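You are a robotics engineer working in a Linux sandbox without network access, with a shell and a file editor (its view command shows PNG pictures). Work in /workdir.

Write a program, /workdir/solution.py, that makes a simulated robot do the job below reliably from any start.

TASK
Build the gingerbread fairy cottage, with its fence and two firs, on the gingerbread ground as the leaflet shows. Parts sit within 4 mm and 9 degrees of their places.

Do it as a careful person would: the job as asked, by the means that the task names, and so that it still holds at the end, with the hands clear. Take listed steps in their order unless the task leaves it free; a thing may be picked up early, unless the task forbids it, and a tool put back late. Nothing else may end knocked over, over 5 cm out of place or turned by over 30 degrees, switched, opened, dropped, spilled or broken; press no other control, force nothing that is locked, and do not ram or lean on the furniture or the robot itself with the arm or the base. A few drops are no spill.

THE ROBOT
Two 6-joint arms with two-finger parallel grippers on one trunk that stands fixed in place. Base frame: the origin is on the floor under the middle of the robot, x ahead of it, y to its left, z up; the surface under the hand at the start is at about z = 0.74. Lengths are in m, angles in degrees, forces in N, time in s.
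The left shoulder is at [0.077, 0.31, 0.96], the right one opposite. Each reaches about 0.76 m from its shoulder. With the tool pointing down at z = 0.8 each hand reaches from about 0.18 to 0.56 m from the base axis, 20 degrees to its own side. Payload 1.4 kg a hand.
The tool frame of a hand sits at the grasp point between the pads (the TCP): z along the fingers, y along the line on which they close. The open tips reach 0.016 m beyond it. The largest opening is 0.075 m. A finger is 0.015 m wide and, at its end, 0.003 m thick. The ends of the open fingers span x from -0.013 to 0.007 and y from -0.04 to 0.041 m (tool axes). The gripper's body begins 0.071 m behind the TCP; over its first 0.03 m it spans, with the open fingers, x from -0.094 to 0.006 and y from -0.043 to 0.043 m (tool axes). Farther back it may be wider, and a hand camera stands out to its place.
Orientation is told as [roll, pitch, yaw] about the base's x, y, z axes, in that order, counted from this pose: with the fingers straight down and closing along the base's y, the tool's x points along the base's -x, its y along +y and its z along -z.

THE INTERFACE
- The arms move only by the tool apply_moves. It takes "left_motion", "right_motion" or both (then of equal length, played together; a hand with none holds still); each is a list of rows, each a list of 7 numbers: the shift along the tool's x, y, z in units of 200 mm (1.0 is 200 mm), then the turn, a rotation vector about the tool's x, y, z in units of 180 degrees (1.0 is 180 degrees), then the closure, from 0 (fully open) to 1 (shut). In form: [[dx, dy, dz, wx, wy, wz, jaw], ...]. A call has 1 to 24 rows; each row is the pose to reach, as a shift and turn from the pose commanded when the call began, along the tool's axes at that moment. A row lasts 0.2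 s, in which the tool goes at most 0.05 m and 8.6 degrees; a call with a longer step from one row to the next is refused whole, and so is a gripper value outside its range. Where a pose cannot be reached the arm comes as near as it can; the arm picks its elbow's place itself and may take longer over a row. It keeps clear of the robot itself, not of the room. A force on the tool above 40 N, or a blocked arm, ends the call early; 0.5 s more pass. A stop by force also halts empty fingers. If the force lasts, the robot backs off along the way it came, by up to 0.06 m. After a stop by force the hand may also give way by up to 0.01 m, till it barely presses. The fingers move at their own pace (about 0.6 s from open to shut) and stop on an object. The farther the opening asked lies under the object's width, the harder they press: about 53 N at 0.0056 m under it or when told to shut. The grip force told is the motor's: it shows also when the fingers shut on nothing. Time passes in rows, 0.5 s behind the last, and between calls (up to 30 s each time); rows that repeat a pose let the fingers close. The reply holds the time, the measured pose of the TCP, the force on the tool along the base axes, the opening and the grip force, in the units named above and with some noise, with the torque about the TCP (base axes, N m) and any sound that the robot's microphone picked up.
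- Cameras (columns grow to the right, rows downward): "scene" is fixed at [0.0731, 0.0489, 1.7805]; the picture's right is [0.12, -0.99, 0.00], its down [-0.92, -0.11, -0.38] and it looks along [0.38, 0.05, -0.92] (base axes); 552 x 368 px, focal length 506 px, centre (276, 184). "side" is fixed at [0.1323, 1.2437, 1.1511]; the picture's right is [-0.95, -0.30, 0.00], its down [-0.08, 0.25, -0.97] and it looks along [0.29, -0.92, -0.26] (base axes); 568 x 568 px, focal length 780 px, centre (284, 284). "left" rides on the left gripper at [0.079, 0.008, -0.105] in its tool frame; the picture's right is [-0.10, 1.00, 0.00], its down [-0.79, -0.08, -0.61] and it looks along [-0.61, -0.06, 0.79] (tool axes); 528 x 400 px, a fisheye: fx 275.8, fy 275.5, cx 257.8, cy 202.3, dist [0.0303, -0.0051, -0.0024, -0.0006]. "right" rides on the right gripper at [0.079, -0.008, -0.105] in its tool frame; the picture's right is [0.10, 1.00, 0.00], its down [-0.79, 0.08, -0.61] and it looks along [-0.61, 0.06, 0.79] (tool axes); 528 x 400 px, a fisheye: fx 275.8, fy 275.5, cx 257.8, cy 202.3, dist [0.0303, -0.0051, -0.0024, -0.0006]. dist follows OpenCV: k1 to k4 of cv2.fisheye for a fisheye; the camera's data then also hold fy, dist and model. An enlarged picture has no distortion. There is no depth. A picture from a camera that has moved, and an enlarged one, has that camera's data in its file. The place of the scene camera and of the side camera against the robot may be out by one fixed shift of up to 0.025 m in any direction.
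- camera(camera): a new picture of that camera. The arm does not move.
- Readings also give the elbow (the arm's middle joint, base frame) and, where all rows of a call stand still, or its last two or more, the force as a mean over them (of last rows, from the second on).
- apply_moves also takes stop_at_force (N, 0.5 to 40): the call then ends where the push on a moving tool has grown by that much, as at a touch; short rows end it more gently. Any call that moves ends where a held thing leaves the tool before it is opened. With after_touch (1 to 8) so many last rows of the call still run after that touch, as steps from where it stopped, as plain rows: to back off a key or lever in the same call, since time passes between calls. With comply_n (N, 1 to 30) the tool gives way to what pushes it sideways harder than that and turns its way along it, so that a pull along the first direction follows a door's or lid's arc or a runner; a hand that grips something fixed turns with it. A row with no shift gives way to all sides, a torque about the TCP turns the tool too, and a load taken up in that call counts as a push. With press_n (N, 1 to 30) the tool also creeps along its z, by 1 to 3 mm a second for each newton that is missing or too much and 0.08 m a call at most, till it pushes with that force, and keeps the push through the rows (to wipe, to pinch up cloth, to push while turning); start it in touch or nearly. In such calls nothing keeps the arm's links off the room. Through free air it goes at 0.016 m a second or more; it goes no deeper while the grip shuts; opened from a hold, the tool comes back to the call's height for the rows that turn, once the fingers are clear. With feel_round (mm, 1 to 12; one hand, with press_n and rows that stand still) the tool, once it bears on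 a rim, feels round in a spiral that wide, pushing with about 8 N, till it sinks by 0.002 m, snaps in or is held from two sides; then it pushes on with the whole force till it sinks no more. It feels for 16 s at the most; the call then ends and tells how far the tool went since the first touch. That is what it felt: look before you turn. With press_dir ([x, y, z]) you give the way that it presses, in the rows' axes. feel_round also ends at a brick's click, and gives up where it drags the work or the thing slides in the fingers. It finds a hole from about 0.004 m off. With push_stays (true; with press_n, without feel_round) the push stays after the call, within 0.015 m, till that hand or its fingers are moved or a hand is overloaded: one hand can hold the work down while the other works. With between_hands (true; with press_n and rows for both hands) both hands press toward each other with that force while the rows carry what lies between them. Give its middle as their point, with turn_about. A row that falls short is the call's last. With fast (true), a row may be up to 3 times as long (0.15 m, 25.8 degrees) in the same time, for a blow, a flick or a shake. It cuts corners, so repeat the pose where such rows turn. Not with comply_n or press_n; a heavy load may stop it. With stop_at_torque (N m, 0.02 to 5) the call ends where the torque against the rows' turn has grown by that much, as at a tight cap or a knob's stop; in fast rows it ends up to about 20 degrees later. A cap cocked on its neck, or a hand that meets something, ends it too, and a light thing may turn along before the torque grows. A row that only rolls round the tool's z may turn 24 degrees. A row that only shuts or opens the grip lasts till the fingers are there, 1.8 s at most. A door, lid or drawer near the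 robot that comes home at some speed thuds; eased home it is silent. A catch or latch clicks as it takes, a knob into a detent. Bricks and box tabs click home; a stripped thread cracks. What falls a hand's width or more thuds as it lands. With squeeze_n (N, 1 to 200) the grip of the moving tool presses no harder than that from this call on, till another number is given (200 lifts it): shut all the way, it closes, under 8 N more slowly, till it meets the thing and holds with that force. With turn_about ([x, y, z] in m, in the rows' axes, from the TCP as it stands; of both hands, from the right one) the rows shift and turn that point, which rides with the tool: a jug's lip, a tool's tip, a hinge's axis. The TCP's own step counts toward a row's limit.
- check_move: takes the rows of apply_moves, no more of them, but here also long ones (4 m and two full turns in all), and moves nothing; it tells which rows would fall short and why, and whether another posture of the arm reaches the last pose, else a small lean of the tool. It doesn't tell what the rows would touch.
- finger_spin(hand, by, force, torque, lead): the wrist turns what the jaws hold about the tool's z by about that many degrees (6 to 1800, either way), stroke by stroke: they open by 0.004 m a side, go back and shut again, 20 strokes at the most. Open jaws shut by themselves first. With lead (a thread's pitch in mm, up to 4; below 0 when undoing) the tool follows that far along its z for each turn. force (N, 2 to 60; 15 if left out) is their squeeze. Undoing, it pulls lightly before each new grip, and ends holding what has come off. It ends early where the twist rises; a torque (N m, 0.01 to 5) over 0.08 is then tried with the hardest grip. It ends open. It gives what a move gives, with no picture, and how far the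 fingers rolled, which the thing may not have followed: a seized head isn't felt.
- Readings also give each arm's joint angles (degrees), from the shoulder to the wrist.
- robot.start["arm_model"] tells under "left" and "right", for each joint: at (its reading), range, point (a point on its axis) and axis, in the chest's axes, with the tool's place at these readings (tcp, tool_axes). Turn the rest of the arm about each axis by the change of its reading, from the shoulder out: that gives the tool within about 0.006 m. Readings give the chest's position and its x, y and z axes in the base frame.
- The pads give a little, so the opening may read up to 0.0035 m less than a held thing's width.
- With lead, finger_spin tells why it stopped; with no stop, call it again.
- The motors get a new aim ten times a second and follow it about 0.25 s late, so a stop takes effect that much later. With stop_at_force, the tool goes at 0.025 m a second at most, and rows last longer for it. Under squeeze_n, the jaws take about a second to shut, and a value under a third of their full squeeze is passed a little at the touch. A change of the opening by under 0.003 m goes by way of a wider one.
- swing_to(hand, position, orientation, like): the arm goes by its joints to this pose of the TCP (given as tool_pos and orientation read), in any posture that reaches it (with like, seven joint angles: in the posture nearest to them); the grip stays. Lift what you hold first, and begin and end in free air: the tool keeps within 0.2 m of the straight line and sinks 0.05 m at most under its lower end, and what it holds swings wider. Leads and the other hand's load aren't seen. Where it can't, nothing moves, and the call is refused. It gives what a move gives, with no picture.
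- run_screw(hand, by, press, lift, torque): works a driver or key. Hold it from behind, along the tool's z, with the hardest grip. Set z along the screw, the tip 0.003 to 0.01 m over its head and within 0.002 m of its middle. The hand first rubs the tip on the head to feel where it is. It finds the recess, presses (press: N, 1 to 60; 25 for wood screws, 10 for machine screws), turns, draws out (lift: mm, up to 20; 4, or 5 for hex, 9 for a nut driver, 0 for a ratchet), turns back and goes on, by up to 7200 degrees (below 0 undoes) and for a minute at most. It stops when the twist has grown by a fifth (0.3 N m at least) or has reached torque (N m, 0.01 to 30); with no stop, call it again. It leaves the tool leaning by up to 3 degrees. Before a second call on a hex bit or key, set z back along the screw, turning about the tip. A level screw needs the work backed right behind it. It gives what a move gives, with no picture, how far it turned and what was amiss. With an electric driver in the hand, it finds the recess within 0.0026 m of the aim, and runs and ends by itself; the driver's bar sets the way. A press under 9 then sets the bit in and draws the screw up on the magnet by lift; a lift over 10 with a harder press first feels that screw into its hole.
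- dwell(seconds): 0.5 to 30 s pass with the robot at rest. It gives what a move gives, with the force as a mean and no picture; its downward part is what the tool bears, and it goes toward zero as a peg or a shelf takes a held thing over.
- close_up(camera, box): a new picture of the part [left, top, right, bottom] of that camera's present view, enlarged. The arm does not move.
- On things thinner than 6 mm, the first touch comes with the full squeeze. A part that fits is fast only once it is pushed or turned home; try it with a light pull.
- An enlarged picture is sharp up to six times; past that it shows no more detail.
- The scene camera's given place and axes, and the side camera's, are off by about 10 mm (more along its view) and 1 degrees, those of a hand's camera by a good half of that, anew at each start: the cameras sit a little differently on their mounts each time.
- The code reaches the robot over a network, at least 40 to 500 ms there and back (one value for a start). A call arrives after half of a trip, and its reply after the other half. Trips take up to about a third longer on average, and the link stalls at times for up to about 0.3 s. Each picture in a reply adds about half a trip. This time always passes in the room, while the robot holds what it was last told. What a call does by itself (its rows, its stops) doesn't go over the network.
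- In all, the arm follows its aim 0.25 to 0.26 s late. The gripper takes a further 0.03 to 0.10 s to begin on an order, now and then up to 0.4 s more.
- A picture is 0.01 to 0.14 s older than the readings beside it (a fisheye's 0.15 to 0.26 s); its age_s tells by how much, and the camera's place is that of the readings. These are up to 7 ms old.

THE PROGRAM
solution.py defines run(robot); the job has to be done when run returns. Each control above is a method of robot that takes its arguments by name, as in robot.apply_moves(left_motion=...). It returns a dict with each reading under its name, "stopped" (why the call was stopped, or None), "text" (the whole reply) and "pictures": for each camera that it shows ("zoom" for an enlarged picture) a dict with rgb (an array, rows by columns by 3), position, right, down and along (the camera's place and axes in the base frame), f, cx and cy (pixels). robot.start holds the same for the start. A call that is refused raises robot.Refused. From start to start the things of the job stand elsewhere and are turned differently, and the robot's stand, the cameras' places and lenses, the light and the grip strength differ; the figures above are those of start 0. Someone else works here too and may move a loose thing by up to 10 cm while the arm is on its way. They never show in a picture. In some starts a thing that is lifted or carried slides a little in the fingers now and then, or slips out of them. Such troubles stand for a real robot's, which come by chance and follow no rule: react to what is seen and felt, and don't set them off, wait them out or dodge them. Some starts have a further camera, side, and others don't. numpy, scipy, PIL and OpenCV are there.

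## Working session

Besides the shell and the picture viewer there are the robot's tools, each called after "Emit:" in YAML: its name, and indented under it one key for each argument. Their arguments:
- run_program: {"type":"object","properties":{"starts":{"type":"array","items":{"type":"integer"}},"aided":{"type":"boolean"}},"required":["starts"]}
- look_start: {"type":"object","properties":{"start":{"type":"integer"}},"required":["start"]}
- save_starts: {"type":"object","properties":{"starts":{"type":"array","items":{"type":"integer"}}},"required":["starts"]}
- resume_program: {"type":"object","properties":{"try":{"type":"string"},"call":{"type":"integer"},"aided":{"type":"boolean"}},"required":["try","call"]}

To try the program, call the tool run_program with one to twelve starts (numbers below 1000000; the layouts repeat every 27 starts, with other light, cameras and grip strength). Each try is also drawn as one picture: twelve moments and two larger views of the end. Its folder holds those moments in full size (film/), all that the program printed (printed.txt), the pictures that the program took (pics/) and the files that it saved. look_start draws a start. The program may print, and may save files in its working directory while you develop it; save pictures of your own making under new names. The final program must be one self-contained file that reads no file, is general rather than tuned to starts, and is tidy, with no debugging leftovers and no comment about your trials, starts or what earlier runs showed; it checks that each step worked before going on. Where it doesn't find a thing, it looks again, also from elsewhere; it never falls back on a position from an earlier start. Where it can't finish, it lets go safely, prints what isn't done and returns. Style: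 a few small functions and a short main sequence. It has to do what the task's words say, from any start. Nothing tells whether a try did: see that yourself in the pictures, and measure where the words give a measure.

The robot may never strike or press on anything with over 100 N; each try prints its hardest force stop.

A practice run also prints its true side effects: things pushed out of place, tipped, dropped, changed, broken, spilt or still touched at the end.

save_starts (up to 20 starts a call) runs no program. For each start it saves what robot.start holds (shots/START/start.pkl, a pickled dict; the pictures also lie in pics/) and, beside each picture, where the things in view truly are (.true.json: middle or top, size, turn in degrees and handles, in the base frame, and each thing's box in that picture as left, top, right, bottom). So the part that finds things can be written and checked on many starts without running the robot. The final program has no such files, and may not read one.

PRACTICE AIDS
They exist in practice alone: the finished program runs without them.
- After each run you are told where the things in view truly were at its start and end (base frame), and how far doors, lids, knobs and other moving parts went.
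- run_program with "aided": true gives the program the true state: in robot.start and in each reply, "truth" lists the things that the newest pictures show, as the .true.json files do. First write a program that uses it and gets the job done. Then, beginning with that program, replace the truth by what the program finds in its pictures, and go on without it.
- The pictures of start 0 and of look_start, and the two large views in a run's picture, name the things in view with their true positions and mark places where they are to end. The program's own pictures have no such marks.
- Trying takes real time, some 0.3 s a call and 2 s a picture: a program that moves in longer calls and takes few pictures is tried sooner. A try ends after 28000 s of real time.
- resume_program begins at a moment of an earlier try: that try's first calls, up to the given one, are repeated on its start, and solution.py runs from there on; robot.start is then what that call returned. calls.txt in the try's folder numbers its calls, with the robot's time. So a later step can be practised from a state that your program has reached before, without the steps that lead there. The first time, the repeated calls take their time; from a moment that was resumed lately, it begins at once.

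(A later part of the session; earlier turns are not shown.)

```bash
cd /workdir; ls; wc -l src/*.py; cat src/80_work.py
```

```text
__pycache__
build.sh
dev
lg
ls_truth.py
main.py
mk.sh
mont.py
pics
runs
shots
solution.py
src
start0
v
    92 src/10_geometry.py
   144 src/20_shapes.py
    44 src/25_parts.py
   232 src/30_vision.py
   247 src/40_arm.py
   194 src/50_room.py
   117 src/60_look.py
   221 src/65_find.py
   221 src/70_grips.py
   554 src/80_work.py
  2066 total
# ---------------------------------------------------------------- handling the parts

def let_go(room, arm, grip):
    """Opens the fingers a little for the part to settle between them, then as far as there is room, and draws them back."""
    arm.load = None
    arm.play([arm.q])
    away = arm.T @ pose(grip.out * (grip.back + 3))
    obstacles = np.r_[room.things(), room.limbs(room.other(arm))]
    roomy = [wide for wide in (15, 19, 28, 38, 50) if keeps_off(hand(wide), np.array([arm.T, away]), obstacles).min() > wide / 8]
    arm.jaws(max(arm.opening, min(grip.width + 4.5, WIDEST)), rows=4)
    if not grip.by_horn:
        arm.jaws(max([grip.opening] + roomy))
    arm.slide(away, pace=0.25, rest=1)


def approach(room, arm, grip, part, views, within=np.eye(4)):
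    """Brings the open hand to a part, looks once more and puts the fingers round it. Gives the tool's pose on the part."""
    expected = part.T @ within @ grip.T
    arm.opening = grip.opening
    room.travel(arm, arm.solve(part.T @ within @ grip.away), rest=1)
    if grip.width == 7:
        arm.poise()
    if not measure(room, [part], views + [snap(room, arm, part.centre, part.shape.radius + 15)]):
        raise Trouble(f"the {part.shape.name} is no longer where it was")
    goal, trim = part.T @ within @ grip.T, np.zeros(6)
    if norm(gap(expected, goal) * (1, 1, 1, 1.5, 1.5, 1.5)) > 18:
        raise Trouble(f"the {part.shape.name} has moved")
    arm.slide(goal @ pose(grip.out * grip.back))
    try:
        near = goal @ pose(grip.out * 27 * grip.by_horn)
        arm.slide(near @ pose(grip.out * 12), pace=0.25)
        passed = arm.close_in(near @ pose(grip.out * 10), near, 1.5, trim, 2)
        if grip.by_horn and passed > -3.5:
            passed, _ = arm.stroke(near, goal, 1, trim)
        if passed < -3.5 - grip.by_neck - 3.5 * (put(goal, arm.hand.tips)[:, 2].min() < TABLE + 3):
            raise Trouble(f"something is in the way of the fingers at the {part.shape.name}")
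    except Trouble:
        arm.slide(goal @ pose(grip.out * grip.back), pace=0.25)
        raise
    return grip.T @ nudge(gap(goal, arm.T) * (1, 0, 1, 0, 1, 0))


def grasp(room, hold, part, views):
    arm, grip = hold.arm, hold.grip
    held = approach(room, arm, grip, part, views)
    part.squash = np.maximum(part.squash, np.eye(3)[np.abs(held[:3, 1]).argmax()] * max(1.8 / grip.width, 0.04))
    if not arm.clasp(*((12.5, 2) if part.shape is ROLL else (grip.width, 7))):
        let_go(room, arm, grip)
        raise Trouble(f"the fingers missed the {part.shape.name}")
    arm.load, arm.grasp, part.built = part, held, False


def pick(room, hold, part, views):
    arm, rise = hold.arm, headroom(room, part)
    room.park(room.other(arm))
    grasp(room, hold, part, views)
    arm.slide(shift(z=rise) @ arm.tool(arm.aim), pace=0.25)


def meeting(room, giver, hold):
    """A posture of the giver in which the other arm can take the part over, and its weight does not twist the grip."""
    part, taker = giver.load, hold.arm
    turns = pose(turn=Rotation.random(30000, RANDOM.integers(1000)).as_rotvec(degrees=True))
    turns[::3] = spin(Z, RANDOM.uniform(0, 360, 10000)) @ UPRIGHT
    middles = RANDOM.uniform((260, -120, 860), (500, 160, 1020), (30000, 3))
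    poses = pose(middles) @ turns @ pose(-part.shape.middle)
    q = np.array([[arm.solve(poses @ grip.T), arm.solve(poses @ grip.away)] for arm, grip in ((giver, giver.grip), (taker, hold.grip))])
    tool = poses @ giver.grasp
    lever = np.cross(middles - tool[:, :3, 3], tool[:, :3, 1])[:, 2]
    cost = strain(q).max(1).sum(0) + rows_between(giver.q, q[0, 0]) / 20 + rows_between(taker.q, q[1, 0]) / 40 + abs(lever) / 20
    obstacles = room.things(but=[part])
    for k in np.argsort(cost)[:40]:
        between = norm(giver.balls(q[0, 0, k])[:, None] - taker.balls(q[1, 0, k])).min()
        space = min(room.clearance(giver, q[0, :, k], obstacles).min(), room.clearance(taker, q[1, :, k], obstacles).min())
        if cost[k] < 100 and between > 150 and space > 25:
            return q[0, 0, k]
    raise Trouble("the hands find no place to meet")


def hand_over(room, giver, hold):
    part, taker = giver.load, hold.arm
    room.park(taker)
    room.travel(giver, meeting(room, giver, hold), rest=1)
    views = [snap(room, giver, part.centre, part.shape.radius + 15)]
    if not examine(room, taker, [part], views, least=2):
        raise Trouble(f"the {part.shape.name} cannot be made out in the hand")
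    if not takeover(giver.grip, hold, least=1):
        raise Trouble(f"the {part.shape.name} has shifted in the hand")
    grasp(room, hold, part, views)
    let_go(room, giver, giver.grip)


def resting_poses(room, shape, count):
    """Random poses of a part over the table, more or less flat, at no particular height."""
    lying = UPRIGHT @ spin(Z, RANDOM.uniform(0, 360, count)) if shape is ROLL else spin(X, RANDOM.choice((0, 180 * (shape is not ROOF)), count))
    tilts = RANDOM.normal(size=(count, 3)) * RANDOM.choice((0, 15, 45), (count, 1))
    spots = pose(lifted(RANDOM.uniform(*room.table, (count, 2)), 0), tilts)
    return spots @ spin(Z, RANDOM.uniform(0, 360, count)) @ lying @ pose(-shape.middle)


def onward(room, part):
    """The holds that can take a part from where it lies flat towards its place, with one hand-over at most."""
    goals = landings(room, part, gentle(part.shape))
    if part.shape in (ROOF, ROLL):
        return goals
    steep = [grip for grip in grips(part.shape) if abs(grip.T[2, 2]) > 0.7 and np.abs(put(grip.T, Hand.corners)[:, 2]).min() > 28]
    return [Hold(arm, grip, 0) for arm in room.arms for grip in steep
            if any(goal.grip is grip if goal.arm is arm else takeover(grip, goal) for goal in goals)]


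def set_down(room, arm, pull=0 * Z):
    """Lays what a hand holds on the table, clear of all things and of a pull on the ground, if possible handy for its place."""
    part = arm.load
    poses, outline = resting_poses(room, part.shape, 20000), thin(part.shape.cloud, 80)
    points = put(poses, outline)
    lawns = put(pose(np.outer((0, 0.5, 1), pull)) @ room.ground.T, GROUND.cloud).reshape(-1, 3)
    taken = np.r_[points_on(room.known(but=[part])), room.racks, lawns]
    space, to_board = (KDTree(np.r_[things[:, :2], [(0, 0)]]).query(points[..., :2])[0].min(1) for things in (taken, room.boards))
    poses[:, 2, 3] += TABLE + 3 + 8 * (to_board < 10) - points[..., 2].min(1)
    q = arm.solve(np.stack([poses @ arm.grasp, poses @ arm.grip.away, shift(z=50) @ poses @ arm.grasp], 1))
    cost = strain(q).max(1) + np.ptp(points[..., 2], axis=1) / 4 + rows_between(arm.q, q[:, 0]) / 10 + 15 * (to_board < 30)
    beyond = box_distance(points[..., :2], *room.table).max(1)
    cost += 2 * np.maximum(40 - space, 0) + 100 * (space < 20) + np.interp(beyond, (-50, 0, 30), (0, 25 * (part.shape is ROLL), 110))
    flat = poses if part.shape is not ROLL else poses @ spin(Z, np.degrees(np.arctan2(-poses[:, 2, 0], poses[:, 2, 1])))
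    awkward = [strain(hold.arm.solve(np.array([flat, shift(z=40) @ flat]) @ hold.grip.T)).max(0) for hold in thin(onward(room, part), 24)]
    cost -= 5 * np.log1p(30 * np.sum(np.reshape(awkward, (-1, len(cost))) < 1, 0))
    obstacles = room.things(but=[part])
    for k in np.argsort(cost)[:np.sum(cost < 80)]:
        if room.clearance(arm, q[k], obstacles, hand(arm.grip.opening)).min() > 3:
            room.travel(arm, q[k, 2])
            arm.slide(poses[k] @ arm.grasp, pace=0.25, rest=1)
            return let_go(room, arm, arm.grip)
    raise Trouble(f"no free spot for the {part.shape.name}")


# ---------------------------------------------------------------- bringing things within reach

LEAD = 30  # how far a towing hand's aim runs ahead of it


def tow(room, riders, ways, pull, views):
    """Pulls things over the table, with a finger that is put in or behind the first of them.

    The soft joints are told more and more until they follow, so that the finger keeps its height and does not tip out.
    """
    hold = cheapest(holds(room, riders[0], riders[0].T, pull + LEAD * unit(pull), ways), riders[0])
    arm = hold.arm
    room.park(room.other(arm))
    approach(room, arm, hold.grip, riders[0], views)
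    start, trim = arm.T, arm.aim - arm.q
    try:
        for along in np.arange(8, norm(pull) + 48, 12).clip(max=norm(pull)):
            goal = arm.solve(pose(along * unit(pull)) @ start)
            arm.play([np.clip(goal + trim, *LIMITS.T)] * 2)
            trim = np.clip(trim + 0.5 * (goal - arm.q), -12, 12)
            if (arm.T - start)[:3, 3] @ unit(pull) > norm(pull) - 4:
                break
    finally:
        for part in riders:
            room.found(part, pose((arm.T - start)[:3, 3] * (1, 1, 0)) @ part.T)
        arm.play([arm.q] * 2)
        arm.slide(arm.T @ shift(z=-hold.grip.back), pace=0.25)


def draw_rack_near(room, part):
    """Pulls the rack in which a part stands a little nearer, by the foremost plate in it."""
    riders = [other for other in room.parts if other.racked and norm(other.centre - part.centre) < 180]
    riders.sort(key=lambda other: other.centre[0])
    views, normal = locate(room, riders[0]), riders[0].T[:3, 2] * (1, 1, 0)
    tow(room, riders, [grip for grip in grips(riders[0].shape) if grip.width == 7], -60 * np.sign(normal[0]) * normal, views)
    presumed = riders[0].T
    locate(room, riders[0])
    for other in riders[1:]:
        other.T = pose((riders[0].T - presumed)[:3, 3] * (1, 1, 0)) @ other.T
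    room.racks = np.r_[room.racks, points_on(riders)]


def hooks(room, pull):
    """Grips that can shift the ground, with one finger in a slot or behind an edge and the other in the air."""
    way, pins, found = unit(pull) @ room.ground.T[:3, :3], [], []
    for x, y, *halves in RINGS:
        slot, half = shift(x, y) @ spin(Z, 90 * np.argmax(halves)), max(halves) - 17
        lengthwise = way @ slot[:3, 0]
        pins += [slot @ shift(spot) for spot in (np.linspace(-half, half, 5) if abs(lengthwise) < 0.45 else [half * np.sign(lengthwise)])]
    for heading, half, out in (0, 150, 100), (90, 100, 150), (180, 150, 100), (270, 100, 150):
        edge = spin(Z, heading) @ shift(y=-out - 6)
        pins += [edge @ shift(spot) for spot in range(20 - half, half, 20) if way @ edge[:3, 1] > 0.7]
    for pin in pins:
        cost = abs(np.cross(pin[:3, 3], way)[2]) / 15 - pin[:3, 3] @ way / 40
        for flip, side, lean in grid((0, 180), (1, -1), (-27, -15, 0, 15, 27)):
            T = pin @ spin(Z, flip) @ spin(Y, lean) @ DOWN @ spin(X, 9 * side) @ shift(0, -side * 39, -7)
            found.append(Grip(GROUND, T, WIDEST, cost + (lean / 15) ** 2 - 3 * T[:3, 2] @ way))
    return found


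def berth(room, pull, points):
    """How far the points keep from the ground while it is shifted."""
    local = put(inv(pose(np.outer(np.linspace(0.1, 1, 10), pull)) @ room.ground.T), points)
    return box_distance(local[..., :2], (-160, -110), (160, 110)).min(initial=100)


def in_way(room, pull):
    loose = [part for part in room.parts if part.shape in (ROOF, ROLL) and part.on_table]
    return [part for part in loose if pull.any() and berth(room, pull, points_on([part])) < 10]


def hardship(count):
    """The fewer holds will do, the likelier it is that none is left when things stand a little otherwise."""
    return 12 * np.exp(-count / 2) + HARSH * (count == 0)


def rehearse(room, part, grounds):
    """How hard it would be to put a part in when its turn comes, with the ground at each of the poses."""
    trial, turn, rise = copy.copy(room), room.parts.index(part), (part.entry + HOVER) * Z
    trial.leaflet, trial.parts = room.leaflet[:0], room.parts[turn:]
    takers = pickups(trial, part, gentle)
    tools = np.reshape([part.T @ hold.grip.T for hold in takers], (-1, 4, 4))
    built = lifted(np.concatenate([room.leaflet[:0]] + [put(other.place, other.shape.cloud) for other in room.parts[:turn]]), 0)
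    trial.parts = []

    def possible(place):
        free = [(twin, [grip for grip in gentle(part.shape) if keeps_off(hand(grip.opening), twin @ [grip.T, grip.away], built).min() > 2])
                for twin in twins(part.shape, place)]
        return [{(hold.arm, hold.grip) for twin, ways in free for hold in holds(trial, part, ground @ twin, rise, ways) if hold.cost < 4.5}
                for ground in grounds]

    costs = []
    for ground, goals, *stops in zip(grounds, *map(possible, [part.place] + spare_places(part, room.parts[:turn]))):
        spaces = keeps_off(hand(19), inv(ground) @ tools, thin(built, 400)) if takers else ()
        starts = {(hold.arm, hold.grip) for hold, space in zip(takers, spaces) if space > 15}
        detours = [6 + hardship(len(starts & stop)) + hardship(len(stop & goals)) for stop in stops] + [10] * (part.shape in (ROOF, ROLL))
        costs.append(40 * (not goals) + hardship(len(goals) / 2) + min([hardship(len(starts & goals))] + detours))
    return np.array(costs)


def toil(room, pull):
    """How much harder than usual it is to get a finger to where it can shift the ground."""
    if not pull.any():
        return 0
    found = holds(room, room.ground, room.ground.T, pull + LEAD * unit(pull), hooks(room, pull))
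    return max(min((hold.cost + hold.grip.cost for hold in found), default=60) - 4, 0)


def allowed_pulls(room):
    """The shifts of the ground that table, racks and boards allow, each with what speaks against it."""
    x, y = room.ground.T[:2, 3]
    brink = room.boards[:, 0].min(initial=room.table[0][0] + 35) + 35  # any nearer, and the ground might tip off the table
    to_racks, to_boards = (min(wanted, berth(room, 0 * Z, points) - 2) for wanted, points in ((22, room.racks), (6, room.boards)))
    for pull in grid(np.arange(max(335, brink), max(470, x + 10), 20) - x, np.arange(-160, 161, 20), (0,)):
        rubs, shoves = (berth(room, pull - short * unit(pull), room.boards) < to_boards for short in (12, 30))
        if norm(pull) > 20 and -50 < y + pull[1] < 160 and berth(room, pull, room.racks) > to_racks and not shoves:
            yield pull, norm(pull) / 100 + 3 * len(in_way(room, pull)) + 3 * rubs + max(brink + 60 - x - pull[0], 0) / 6


def best_pull(room, reluctance):
    """The shift of the ground that makes the rest of the job easiest; none if it gains little."""
    todo = [part for part in room.parts if not part.built]
    pulls, drawbacks = map(np.array, zip((0 * Z, -reluctance), *thin(list(allowed_pulls(room)), 700 // (len(todo) + 2))))
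    ahead, costs = 0, drawbacks
    scatter = np.exp(-(norm(pulls[1:, None] - pulls) / 24) ** 2)  # a pull does not end just where it should
    for part in todo[::-1]:  # the ground can be shifted again before each of them
        ahead = rehearse(room, part, pose(pulls) @ room.ground.T) + np.minimum(ahead, costs.min() + 14)
        costs = np.r_[ahead[0], scatter @ ahead / scatter.sum(1)] + drawbacks
    return pulls[min([0, *np.argsort(costs)[:12]], key=lambda k: costs[k] + toil(room, pulls[k]))]


def draw_ground(room, pull):
    """Shifts the ground, after laying aside what is in its way."""
    for part in in_way(room, pull):
        views = locate(room, part)
        pick(room, cheapest(pickups(room, part), part), part, views)
        set_down(room, room.holder(part), pull)
    start, views = room.ground.centre, locate_ground(room)
    if norm(room.ground.centre - start) > 15:
        raise Trouble("the ground has moved")
    tow(room, [room.ground], hooks(room, pull), pull + 8 * unit(pull), views)


def bring_near(room):
    """Pulls the racks and the ground nearer, where the hands could not reach all over them."""
    for attempt in range(6):
        try:
            for arm in room.arms:
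                if arm.load:
                    set_down(room, arm)
            if attempt:
                locate_ground(room)
            for part in room.parts:
                if part.racked and part.centre[0] > 500 and not pickups(room, part, gentle):
                    draw_rack_near(room, part)
            pull = best_pull(room, 4 + 5 * attempt ** 0.5)
            if not pull.any():
                return
            draw_ground(room, pull)
        except Trouble as trouble:
            print(f"{trouble}; trying again")


# ---------------------------------------------------------------- putting the parts in

def twin_of(room, part, T):
    """Of a part's place and its twin, the one that is nearer to the pose T."""
    return min(twins(part.shape, part.place), key=lambda twin: norm(gap(room.ground.T @ twin, T)[3:]))


def offset(room, part, point):
    """How a point of the part lies off its place, and how the part is turned, in the place's axes."""
    off = gap(room.ground.T @ twin_of(room, part, part.T) @ pose(point), part.T @ pose(point))
    off[5] *= part.shape is not ROLL
    return off


def seated(room, part):
    """Whether a part sits well within the limits, or will once it is let go.

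    A tab cannot be far out along its slot, nor a plate too deep in it, and the roll finds the ridge's groove by itself.
    """
    off, held = offset(room, part, part.shape.middle), room.holder(part)
    if part.shape not in (ROOF, ROLL):
        off[:2] *= 0.5 if part.place[2, 3] < 0 else 1, 0.5 if held or off[1] < 0 else 1
    elif part.shape is ROLL:
        off[:3] *= (0.7, 0.3, 1.3) if held else (0.4, 0.4, 0.7)
    return norm(off[:3]) < 3 and norm(off[3:]) < 5


def leaning(room, part):
    """Whether a plate has its foot down in its slot, however it leans."""
    off = offset(room, part, (0, 6, 0))
    return part.shape not in (ROOF, ROLL) and norm(off[:3] * (0.5, 1, 0.7)) < 3.5 and norm(off[4:]) < 5 and abs(off[3]) < 30


def corner_first(part, mouth, end, lift):
    """Poses that put a tab into the mouth of its slot with one corner, draw that to the slot's end and lower the other one."""
    foot = part.shape.prisms[0].loops[0]
    half = foot[foot[:, 1] == 0, 0].max()
    return np.array([mouth @ shift(end * (half + along), -down) @ spin(Z, -end * np.degrees(share * lift / (2 * half))) @ shift(-end * half)
                     for along, down, share in ((-2, 0, 1), (3, 3.5, 1), (4, 3.5, 1), (4, 4.5, 0.6), (3, 5.5, 0.2))])


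def start_in(room, arm, part, goal, aside, trim):
    """Dabs a plate lightly at the mouth of its slot, a tab with one corner first, and tells if it went in."""
    mouth, obstacles = shift(z=part.entry) @ goal @ shift(z=aside), room.things(but=[part])

    def merit(way):
        poses = corner_first(part, mouth, *way)
        q = arm.solve(np.r_[shift(z=13) @ poses[:1], poses] @ arm.grasp)
        space = min(room.clearance(arm, q, obstacles, arm.hand).min(), keeps_off(part.shape, poses[:1], obstacles)[0])
        return min(ease(q).min(), 6) + 2 * min(space, 4) + way[1] + way[0] * arm.grasp[0, 3] / 20

    first, *steps = corner_first(part, mouth, *max(grid((1, -1), (5.5, 4, 2.5)), key=merit)) if part.place[2, 3] < 0 else [mouth]
    above, over = (shift(z=height) @ first @ arm.grasp for height in (13, 5))
    arm.slide(above)
    passed = arm.close_in(above, over, 1, trim, (1.6, 9, 0.7) if steps else 1.4, inv(arm.grasp))
    downward = arm.solve(shift(z=-1) @ over) - arm.solve(over)
    trim += downward * np.clip((arm.T - arm.tool(arm.aim - trim))[2, 3] - 0.5, -2, 6)  # friction and weight leave it high or low
    arm.play(np.linspace(arm.aim, arm.aim + downward * np.clip((9 if steps else 10) - passed, 5, 12), 7)[1:])
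    if steps:
        arm.play(arm.solve(np.array(steps) @ arm.grasp) + trim)
    return (mouth - part.T)[2, 3] > 2.5


def push_home(arm, part, goal, trim):
    """Lowers a plate in stages, with a little circling that grows where it sticks. Tells if it got down."""
    height, sway = part.entry - 5, 1.2
    while sway < 5:
        heights = np.linspace(height, max(height - 14, -4), 9)[1:]
        turn = np.arange(8) * np.pi / 2.5
        circling = np.c_[np.cos(turn), np.sin(turn), np.zeros(8)] * sway * np.linspace(1.5, 0, 8)[:, None].clip(0, 1)
        arm.play(arm.solve(goal @ pose(circling[:, [0, 2, 1]] + np.outer(heights, Y)) @ arm.grasp) + trim)
        over = (part.T - goal)[2, 3]
        if heights[-1] == -4 and over < 2:
            return True
        height, sway = (height, sway + 1.8) if over > heights[-1] + 5.9 else (heights[-1], sway)
    return over < 5.5


def lay_on(arm, part, goal, trim):
    """Lowers a roof into its hooks, or the roll to just over the ridge, where the fingers would meet the roofs."""
    end = shift(z=3 * (part.shape is ROLL)) @ goal @ arm.grasp
    arm.slide(shift(z=part.entry) @ end)
    return arm.close_in(shift(z=part.entry - 1) @ end, end, 2, trim, 1.5) > -2.5


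def watch(room, arm, part, wanted=lambda: True):
    """Measures a part and the ground with both cameras."""
    views = [snap(room, each, *scene(room, part)) for each in (room.other(arm), arm)]
    return examine(room, room.other(arm), [part, room.ground], views, 2, wanted)


def insert(room, arm, part, place):
    """Puts the held part into a place, which is told in the ground's frame, while the other hand watches."""
    observer, trim, down = room.other(arm), np.zeros(6), False
    room.park(observer)
    hover = shift(z=part.entry + HOVER) @ room.ground.T @ place @ arm.grasp
    room.travel(arm, arm.solve(hover))
    arm.bound = np.array([hover, room.ground.T @ place @ arm.grasp, room.ground.T @ place @ arm.grip.away])
    try:
        vantage(room, observer, [part, room.ground], *scene(room, part), [(arm.T @ arm.mount)[:3, 3]])
        for aside in 0, 0, 0.8, -0.8, 0, 1.5, -1.5:
            if not (down and part.shape is ROLL or watch(room, arm, part)):
                raise Trouble(f"the {part.shape.name} cannot be made out over its place")
            goal = room.ground.T @ place
            try:
                if part.shape in (ROOF, ROLL):
                    down = lay_on(arm, part, goal, trim)
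                else:
                    down = start_in(room, arm, part, goal, aside, trim) and push_home(arm, part, goal, trim)
                if down:
                    watch(room, arm, part, lambda: seated(room, part))
                if down and seated(room, part):
                    let_go(room, arm, arm.grip)
                    return watch(room, arm, part, lambda: seated(room, part))
            finally:
                if arm.load:
                    arm.slide(shift(z=(hover - arm.tool(arm.aim))[2, 3]) @ arm.tool(arm.aim), pace=0.25, rest=2)
    finally:
        arm.bound = arm.bound[:0]
    raise Trouble(f"the {part.shape.name} does not go in")


def straighten(room, part, views):
    """Sets a leaning plate upright, with fingers that close round it but do not grip it."""
    place, obstacles, ways = twin_of(room, part, part.T), room.things(but=[part, room.ground]), []
    for grip in filter(lambda grip: grip.width == 7, grips(part.shape)):
        poses, space = room.ground.T @ place @ grip.T @ [shift(z=3), shift(z=-10)], np.inf
        for width in -3, 8, 20, 38, 60:
            space = min(space, keeps_off(hand(width + 12), poses, obstacles).min())
            ways += [Grip(part.shape, grip.T, width, grip.cost + 30 / width + 20 / space - grip.T[1, 3] / 15)] if width > 8 and space > 4 else []
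    hold = cheapest(holds(room, Part(part.shape), room.ground.T @ place, 0 * Z, ways), part)
    room.park(room.other(hold.arm))
    approach(room, hold.arm, hold.grip, room.ground, views, within=place)
    for opening in np.linspace(hold.grip.opening, 9.5, 4)[1:]:
        hold.arm.jaws(opening, rows=2)
    part.T = room.ground.T @ place
    let_go(room, hold.arm, Grip(part.shape, hold.grip.T, 7))


def stop_over(room, part, spare):
    """Stands a part in a spare place for a while."""
    place, part.place = part.place, spare
    try:
        build(room, part, attempts=3)
    finally:
        part.place, part.built = place, False


def worth_laying_down(room, part, hold):
    """Whether a part that has no good way to its place might have one if it were laid on the table anew."""
    prospects = onward(room, part) if hold else landings(room, part, grips(part.shape))
    return room.holder(part) or not part.racked and prospects and pickups(room, part, gentle)


def carry_in(room, part, views, whim):
    """Takes a part up, hands it over as need be and puts it in, or else makes that possible. Tells if it sits."""
    hold = plan(room, part, whim)
    if hold is None or hold.cost > 16:
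        cost, spare = perch(room, part)
        if cost < (24 if hold or whim < 2 else 80):
            return stop_over(room, part, spare)
    if (hold is None or hold.cost > HARSH and whim < 3) and worth_laying_down(room, part, hold):
        if not room.holder(part):
            pick(room, cheapest(pickups(room, part, gentle), part), part, views)
        return set_down(room, room.holder(part))
    if hold is None:
        return bring_near(room)
    if not room.holder(part):
        pick(room, hold, part, views)
    while isinstance(hold.then, Hold):
        hand_over(room, hold.arm, hold.then)
        hold = hold.then
    return insert(room, hold.arm, part, twin_of(room, part, hold.then))


def build(room, part, attempts=10):
    """Brings a part into its place from wherever it is, and tries again where a step does not work."""
    for attempt in range(attempts):
        try:
            if attempt:
                locate_ground(room)
            held = room.holder(part)
            views = [] if held else locate(room, part)
            if not held and not seated(room, part) and leaning(room, part):
                straighten(room, part, views)
            elif not held and seated(room, part) or carry_in(room, part, views, whim=min(attempt, 3)):
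                part.built = True
                return
        except Trouble as trouble:
            print(f"{trouble}; trying again")
    raise Trouble(f"the {part.shape.name} could not be put in")


# ---------------------------------------------------------------- the job

def secure(room, parts):
    """Checks parts that are built in and mends them. One that cannot be mended but is still in stays as it is."""
    for part in parts:
        try:
            build(room, part, attempts=4)
        except Trouble:
            if not part.built:
                raise
            print(f"The {part.shape.name} may not sit well.")


def allot(room):
    """Gives each part its place. Of like parts the nearest goes first, to the place that is farthest from its arm."""
    for shape in dict.fromkeys(part.shape for part in room.parts):
        like = [part for part in room.parts if part.shape is shape]
        shoulder = (60, 300 * room.free_arm(like[0].centre[1]).side)
        places = sorted((item[1:] for step in LEAFLET for item in step if item[0] is shape),
                        key=lambda item: -norm((room.ground.T @ item[0])[:2, 3] - shoulder))
        for part, T, (place, entry) in zip(like, sorted((part.T for part in like), key=lambda T: T[0, 3]), places):
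            part.T, part.place, part.entry = T, place, entry


def touches(part, other):
    return part.shape.distance(put(inv(part.place) @ other.place, other.shape.cloud)).min() < 3


def uppermost(room):
    """The parts that are built in and can still be set right: not the walls, and none that another one but a wall rests on."""
    built = [part for part in room.parts if part.built and part.shape is not WALL]
    return [part for k, part in enumerate(built) if not any(touches(later, part) for later in built[k + 1:])]


def assemble(room):
    """Builds the parts in, in the leaflet's order. Those that a part will cover are checked before it, and all at the end."""
    for part in room.parts:
        if not part.built:
            if rehearse(room, part, [room.ground.T]) > HARSH + 8:
                bring_near(room)
            secure(room, [other for other in uppermost(room) if part.shape is ROOF or touches(part, other)])
            build(room, part)
    secure(room, uppermost(room))


def run(robot):
    room = Room(robot)
    try:
        for arm in room.arms:
            arm.anchor()
            room.park(arm)
        learn_arms(room, glimpse(robot))
        survey(room)
        allot(room)
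        bring_near(room)
        assemble(room)
    except Trouble as trouble:
        print(f"Stopped because {trouble}. Not built in:", ", ".join(part.shape.name for part in room.parts if not part.built))
    for arm in room.arms:
        with contextlib.suppress(Trouble):
            if arm.load:
                set_down(room, arm)
            room.park(arm)
```

```bash
cd /workdir; cat src/40_arm.py
```

```text
# ---------------------------------------------------------------- the arms

LIMITS = np.array([[-148, 173], [-88, 118], [34, 175], [-88, 88], [2, 178], [-118, 118]])
UPPER_ARM, FOREARM, KINK = 264, np.hypot(245, 60), np.arctan2(60, 245)
DOWN = spin(Y, 180)
WIDEST = 75
STRIDE = 1.49  # fingers that shut gently do so in steps of this length
STICK = np.array([0.6, 1, 1.2, 1, 0.9, 0.9])  # how far each joint's aim has to move before the joint follows
LAG = np.array([0.08, 0.3, 0.1, 0.1, 0.2, 0.12])  # how far a slowly moving joint trails its aim


def chain(side, q):
    """The frames of shoulder, elbow, forearm's end, wrist and tool at the joint angles q."""
    q = np.moveaxis(q, -1, 0)
    shoulder = shift(60, 300 * side, 960) @ spin(Z, -side * q[0]) @ shift(20) @ spin(Y, q[1])
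    elbow = shoulder @ shift(z=UPPER_ARM) @ spin(Y, q[2])
    bend = elbow @ shift(-60, 0, 245) @ spin(Y, q[3])
    wrist = bend @ shift(z=74) @ spin(X, side * (90 - q[4]))
    return shoulder, elbow, bend, wrist, wrist @ spin(Z, -side * q[5]) @ shift(44, 0, 166.5)


def joints(side, T):
    """The joint angles for tool poses; too far a pose gives a straight elbow."""
    x, y, z = np.moveaxis(put(T, np.array([[-44, 0, -166.5]]))[..., 0, :] - (60, 300 * side, 960), -1, 0)
    turn = np.arctan2(y, x)
    R = spin(Z, -np.degrees(turn)) @ T
    pitch = np.arctan2(R[..., 0, 2], R[..., 2, 2]) % (2 * np.pi)
    lean, roll = np.arcsin(-R[..., 1, 2].clip(-1, 1)), np.arctan2(R[..., 1, 0], R[..., 1, 1])
    out, up = np.hypot(x, y) - 20 - 74 * np.sin(pitch), z - 74 * np.cos(pitch)
    fold = np.arccos(((out ** 2 + up ** 2 - UPPER_ARM ** 2 - FOREARM ** 2) / (2 * UPPER_ARM * FOREARM)).clip(-1, 1))
    lift = np.arctan2(out, up) - np.arctan2(FOREARM * np.sin(fold), UPPER_ARM + FOREARM * np.cos(fold))
    angles = -side * turn, lift, fold + KINK, pitch - lift - fold - KINK, np.pi / 2 - side * lean, -side * roll
    return np.degrees(np.stack(angles, -1))


def ease(q):
    """How many degrees the joints keep from their limits."""
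    return np.minimum(q - LIMITS[:, 0], LIMITS[:, 1] - q).min(-1)


def box_distance(points, low, high):
    return np.maximum(np.subtract(low, points), points - high).max(-1)


class Hand:
    """The shape of a gripper with its camera, in the tool's frame."""
    middle, radius, covers = np.array([0, 0, -95]), 135, ()
    corners = np.r_[grid((-97, 7), (-45, 45), (-69, -100)), grid((65, 110), (-25, 25), (-95, -150)),
                    grid((-76, -12), (-32, 32), (-205,))]

    def __init__(self, opening):
        self.opening = opening
        self.tips = grid((-7, 7), (-opening / 2 - 3, opening / 2 + 3), (16,))

    def distance(self, points):
        x, y, z = np.moveaxis(points, -1, 0)
        side, back = np.abs(y) - self.opening / 2, np.interp(z, (-62, -47, -26, 16), (-95, -65, -41, -7))
        finger = np.max([x - 7, 0.75 * (back - x), z - 16, -71 - z, -side, side - 3 - 0.15 * (16 - z)], 0)
        motor = np.max([np.hypot(x + 44, y) - 32, z + 100, -205 - z], 0)
        boxes = [box_distance(points, *ends) for ends in (((-97, -45, -100), (7, 45, -69)),
                 ((65, -25, -150), (110, 25, -95)), ((-44, -15, -145), (65, 15, -120)))]
        return np.min([finger, motor, *boxes], 0)

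    def cloud(self):
        points = grid(np.arange(-97, 112, 8), np.arange(-56, 57, 8), np.arange(-200, 17, 8))
        fingers = grid((-6, 6), (-self.opening / 2 - 2, self.opening / 2 + 2), np.arange(16, -40, -5))
        return np.r_[points[np.abs(self.distance(points) + 3) < 4], self.tips, fingers]


@functools.cache
def hand(opening):
    return Hand(opening)


def camera_pose(picture):
    T = pose(np.multiply(picture["position"], 1000))
    T[:3, :3] = Rotation.from_matrix(np.transpose([picture[k] for k in ("right", "down", "along")])).as_matrix()
    return T


class Arm:
    """One arm. q is what its motors read and aim is what they were last told; T is where the tool truly is."""

    def __init__(self, robot, name):
        self.robot, self.name, self.side = robot, name, 1 if name == "left" else -1
        self.offset, self.base, self.cast = np.zeros(6), np.eye(4), np.zeros(2)
        self.load = self.grasp = None
        self.bound = np.zeros((0, 4, 4))  # poses of the tool that it is about to take
        self.read(robot.start)
        self.aim, self.opening = self.q, self.width
        self.lens = robot.start["pictures"][name]
        self.mount = self.told_mount = inv(self.T) @ camera_pose(self.lens)

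    def told(self, q):
        return chain(self.side, q)[-1]

    def tool(self, q):
        return self.base @ self.told(q + self.offset)

    def solve(self, T):
        return joints(self.side, inv(self.base) @ T) - self.offset

    @property
    def T(self):
        return self.tool(self.q)

    @property
    def hand(self):
        return hand(round(max(self.opening, self.width)))

    @property
    def grip(self):
        return Grip(self.load.shape, self.grasp, max(self.width + 1, 7), gap=6)

    def balls(self, q):
        """The middles of balls of 50 mm radius that cover the links."""
        _, elbow, bend, wrist, _ = (self.base @ link for link in chain(self.side, q + self.offset))
        return np.concatenate([put(elbow, np.array([[0, 0, -90], [0, 0, 0], [-60, 0, 70], [-60, 0, 150]])),
                               put(bend, np.array([[0, 0, 0], [-60, 0, 74]])), put(wrist, np.zeros((1, 3)))], -2)

    def call(self, control, **arguments):
        try:
            return getattr(self.robot, control)(**arguments)
        except self.robot.Refused as refusal:
            raise Trouble(f"the {self.name} arm refused: {refusal}") from refusal

    def read(self, reply):
        told = pose(np.multiply(reply[self.name + "_tool_pos"], 1000))
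        told[:3, :3] = Rotation.from_euler("xyz", reply[self.name + "_orientation"], degrees=True).as_matrix()
        self.note(told @ DOWN)
        self.width, self.squeeze = reply[self.name + "_width"] * 1000, reply[self.name + "_finger_force"]

    def note(self, told):
        self.q = joints(self.side, told)
        if self.load:
            self.load.T = self.T @ inv(self.grasp)

    def anchor(self):
        """Tells the arm to stay where it is, so that its aim is known."""
        self.aim, T = self.q, self.told(self.q)
        angles = Rotation.from_matrix((T @ inv(DOWN))[:3, :3]).as_euler("xyz", degrees=True)
        self.read(self.call("swing_to", hand=self.name, position=(T[:3, 3] / 1000).tolist(), orientation=angles.tolist()))

    def effort(self, path):
        """How much of a row each step from the present aim along the joint angles takes at full pace."""
        path = np.r_[[self.aim], path]
        T = self.told(path)
        steps = gap(T[:-1], T[1:])
        return np.max([norm(steps[:, :3]) / 46, norm(steps[:, 3:]) / 8, np.abs(np.diff(path, axis=0)).max(1) / 12], 0)

    def play(self, path, **options):
        """Plays joint angles, one set to a row unless the step is too long."""
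        path = np.concatenate([np.linspace(a, b, int(0.96 * rows) + 2)[1:] for a, b, rows in zip([self.aim, *path], path, self.effort(path))])
        for part in np.array_split(path, -(-len(path) // 24)):
            steps = gap(self.told(self.aim), self.told(part)) / (200, 200, 200, 180, 180, 180)
            rows = np.c_[steps, np.full(len(steps), np.clip(1 - self.opening / WIDEST, 0, 1))]
            reply = self.call("apply_moves", **{self.name + "_motion": rows.tolist()}, **options)
            self.aim = part[-1]
            self.read(reply)
            halted = reply["stopped"] or next((key for key in reply if "out of reach" in key), None)
            if halted:
                self.read(self.call("dwell", seconds=2))
                self.anchor()
            if self.load and self.squeeze < (1 if halted else 0.4):
                lost, self.load = self.load, None
                raise Trouble(f"the {lost.shape.name} slipped out of the {self.name} hand")
            if halted:
                raise Trouble(f"the {self.name} arm was stopped: {halted}")

    def follow(self, path, pace=1.0, rest=0):
        """Goes along close-set joint angles, starting and ending gently."""
        marks = np.r_[0, np.cumsum(self.effort(path) + 1e-9)]
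        rows = np.cumsum([0.5] + [1] * int(marks[-1] / pace) + [0.5] + [0] * rest)
        self.play(np.transpose([np.interp(rows / rows[-1] * marks[-1], marks, column) for column in np.r_[[self.aim], path].T]))

    def slide(self, T, pace=0.6, rest=0):
        """Takes the tool straight to the pose, or as far as the joints allow."""
        start = self.tool(self.aim)
        path = self.solve(start @ nudge(np.linspace(0, gap(start, T), 12)))
        possible = np.logical_and.accumulate(ease(path) >= min(ease(self.aim) - 0.1, 0))
        self.follow(path[possible], pace, rest)
        if not possible.all():
            raise Trouble(f"the {self.name} arm is at the end of its reach")

    def stroke(self, start, end, beyond, trim):
        """Goes slowly from start to end and some mm beyond, so that every joint arrives with its friction taken up.

        trim is added to the joints' aim. Gives how far beyond the end the tool got, and the joints' miss apart from that.
        """
        way = unit(end[:3, 3] - start[:3, 3])
        first, last, far = self.solve(np.array([start, end, pose(way * beyond) @ end]))
        sense = np.where(last - first > -0.02, 1, -1)
        first -= sense * np.maximum(0, STICK - 0.6 * np.abs(last - first))
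        self.play(np.r_[[first], np.linspace(first, last, 8), np.linspace(last, far, 4)[1:]] + sense * LAG + trim)
        passed = way @ (self.T - end)[:3, 3]
        return passed, self.solve(pose(way * passed) @ end) - self.q

    def close_in(self, start, end, beyond, trim, leeway, point=np.eye(4)):
        """Repeats a stroke and mends the trim, until a point that rides with the tool arrives within the leeway of its line."""
        for _ in range(4):
            passed, miss = self.stroke(start, end, beyond, trim)
            if passed > -1.5 and norm(gap(self.tool(self.q + miss) @ point, self.T @ point)[:3] / leeway) < 1:
                break
            trim += 0.75 * miss
            beyond += 1.5 * (-6 < passed < -1)
        return passed

    def jaws(self, opening, rows=1):
        self.opening = opening
        self.play([self.aim] * rows)

    def poise(self):
        """Opens the fingers anew until they stand just as they were told."""
        wanted = self.opening
        for _ in range(8):
            if abs(self.width - wanted) > 0.32:
                self.jaws(wanted + 4)
                self.jaws(wanted)

    def clasp(self, width, force):
        """Shuts the fingers gently and only a little beyond the width, for the parts crush. Tells if they hold something.

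        Where a part yields under them, the call ends early and is repeated.
        """
        for opening in width - 3, width - 3.1, width - 3.35:
            self.opening = opening
            for _ in range(3):
                with contextlib.suppress(Trouble):
                    self.play([self.aim] * 10, squeeze_n=force)
                    break
            if self.squeeze > 0.3 * force:
                return self.width < width + 3
            self.jaws(width + 6)
        return False

    def photo(self, target, radius):
        """An enlarged picture of a ball of space."""
        x, y, z = put(inv(self.T @ self.mount), target[None])[0]
        size = np.array(self.lens["rgb"].shape[1::-1])
        spot = self.lens["f"] * np.arctan2(np.hypot(x, y), z) * unit(np.array([x, y])) + (self.lens["cx"], self.lens["cy"])
        half = np.clip(self.lens["f"] * np.arctan2(radius, norm(np.array([x, y, z]))), 40, 190)
        spot = spot.clip(half, size - half)
        box = np.r_[spot - half, spot + half].round().tolist()
        picture = self.call("close_up", camera=self.name, box=box)["pictures"]["zoom"]
        self.note(camera_pose(picture) @ inv(self.told_mount))
        return picture
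```

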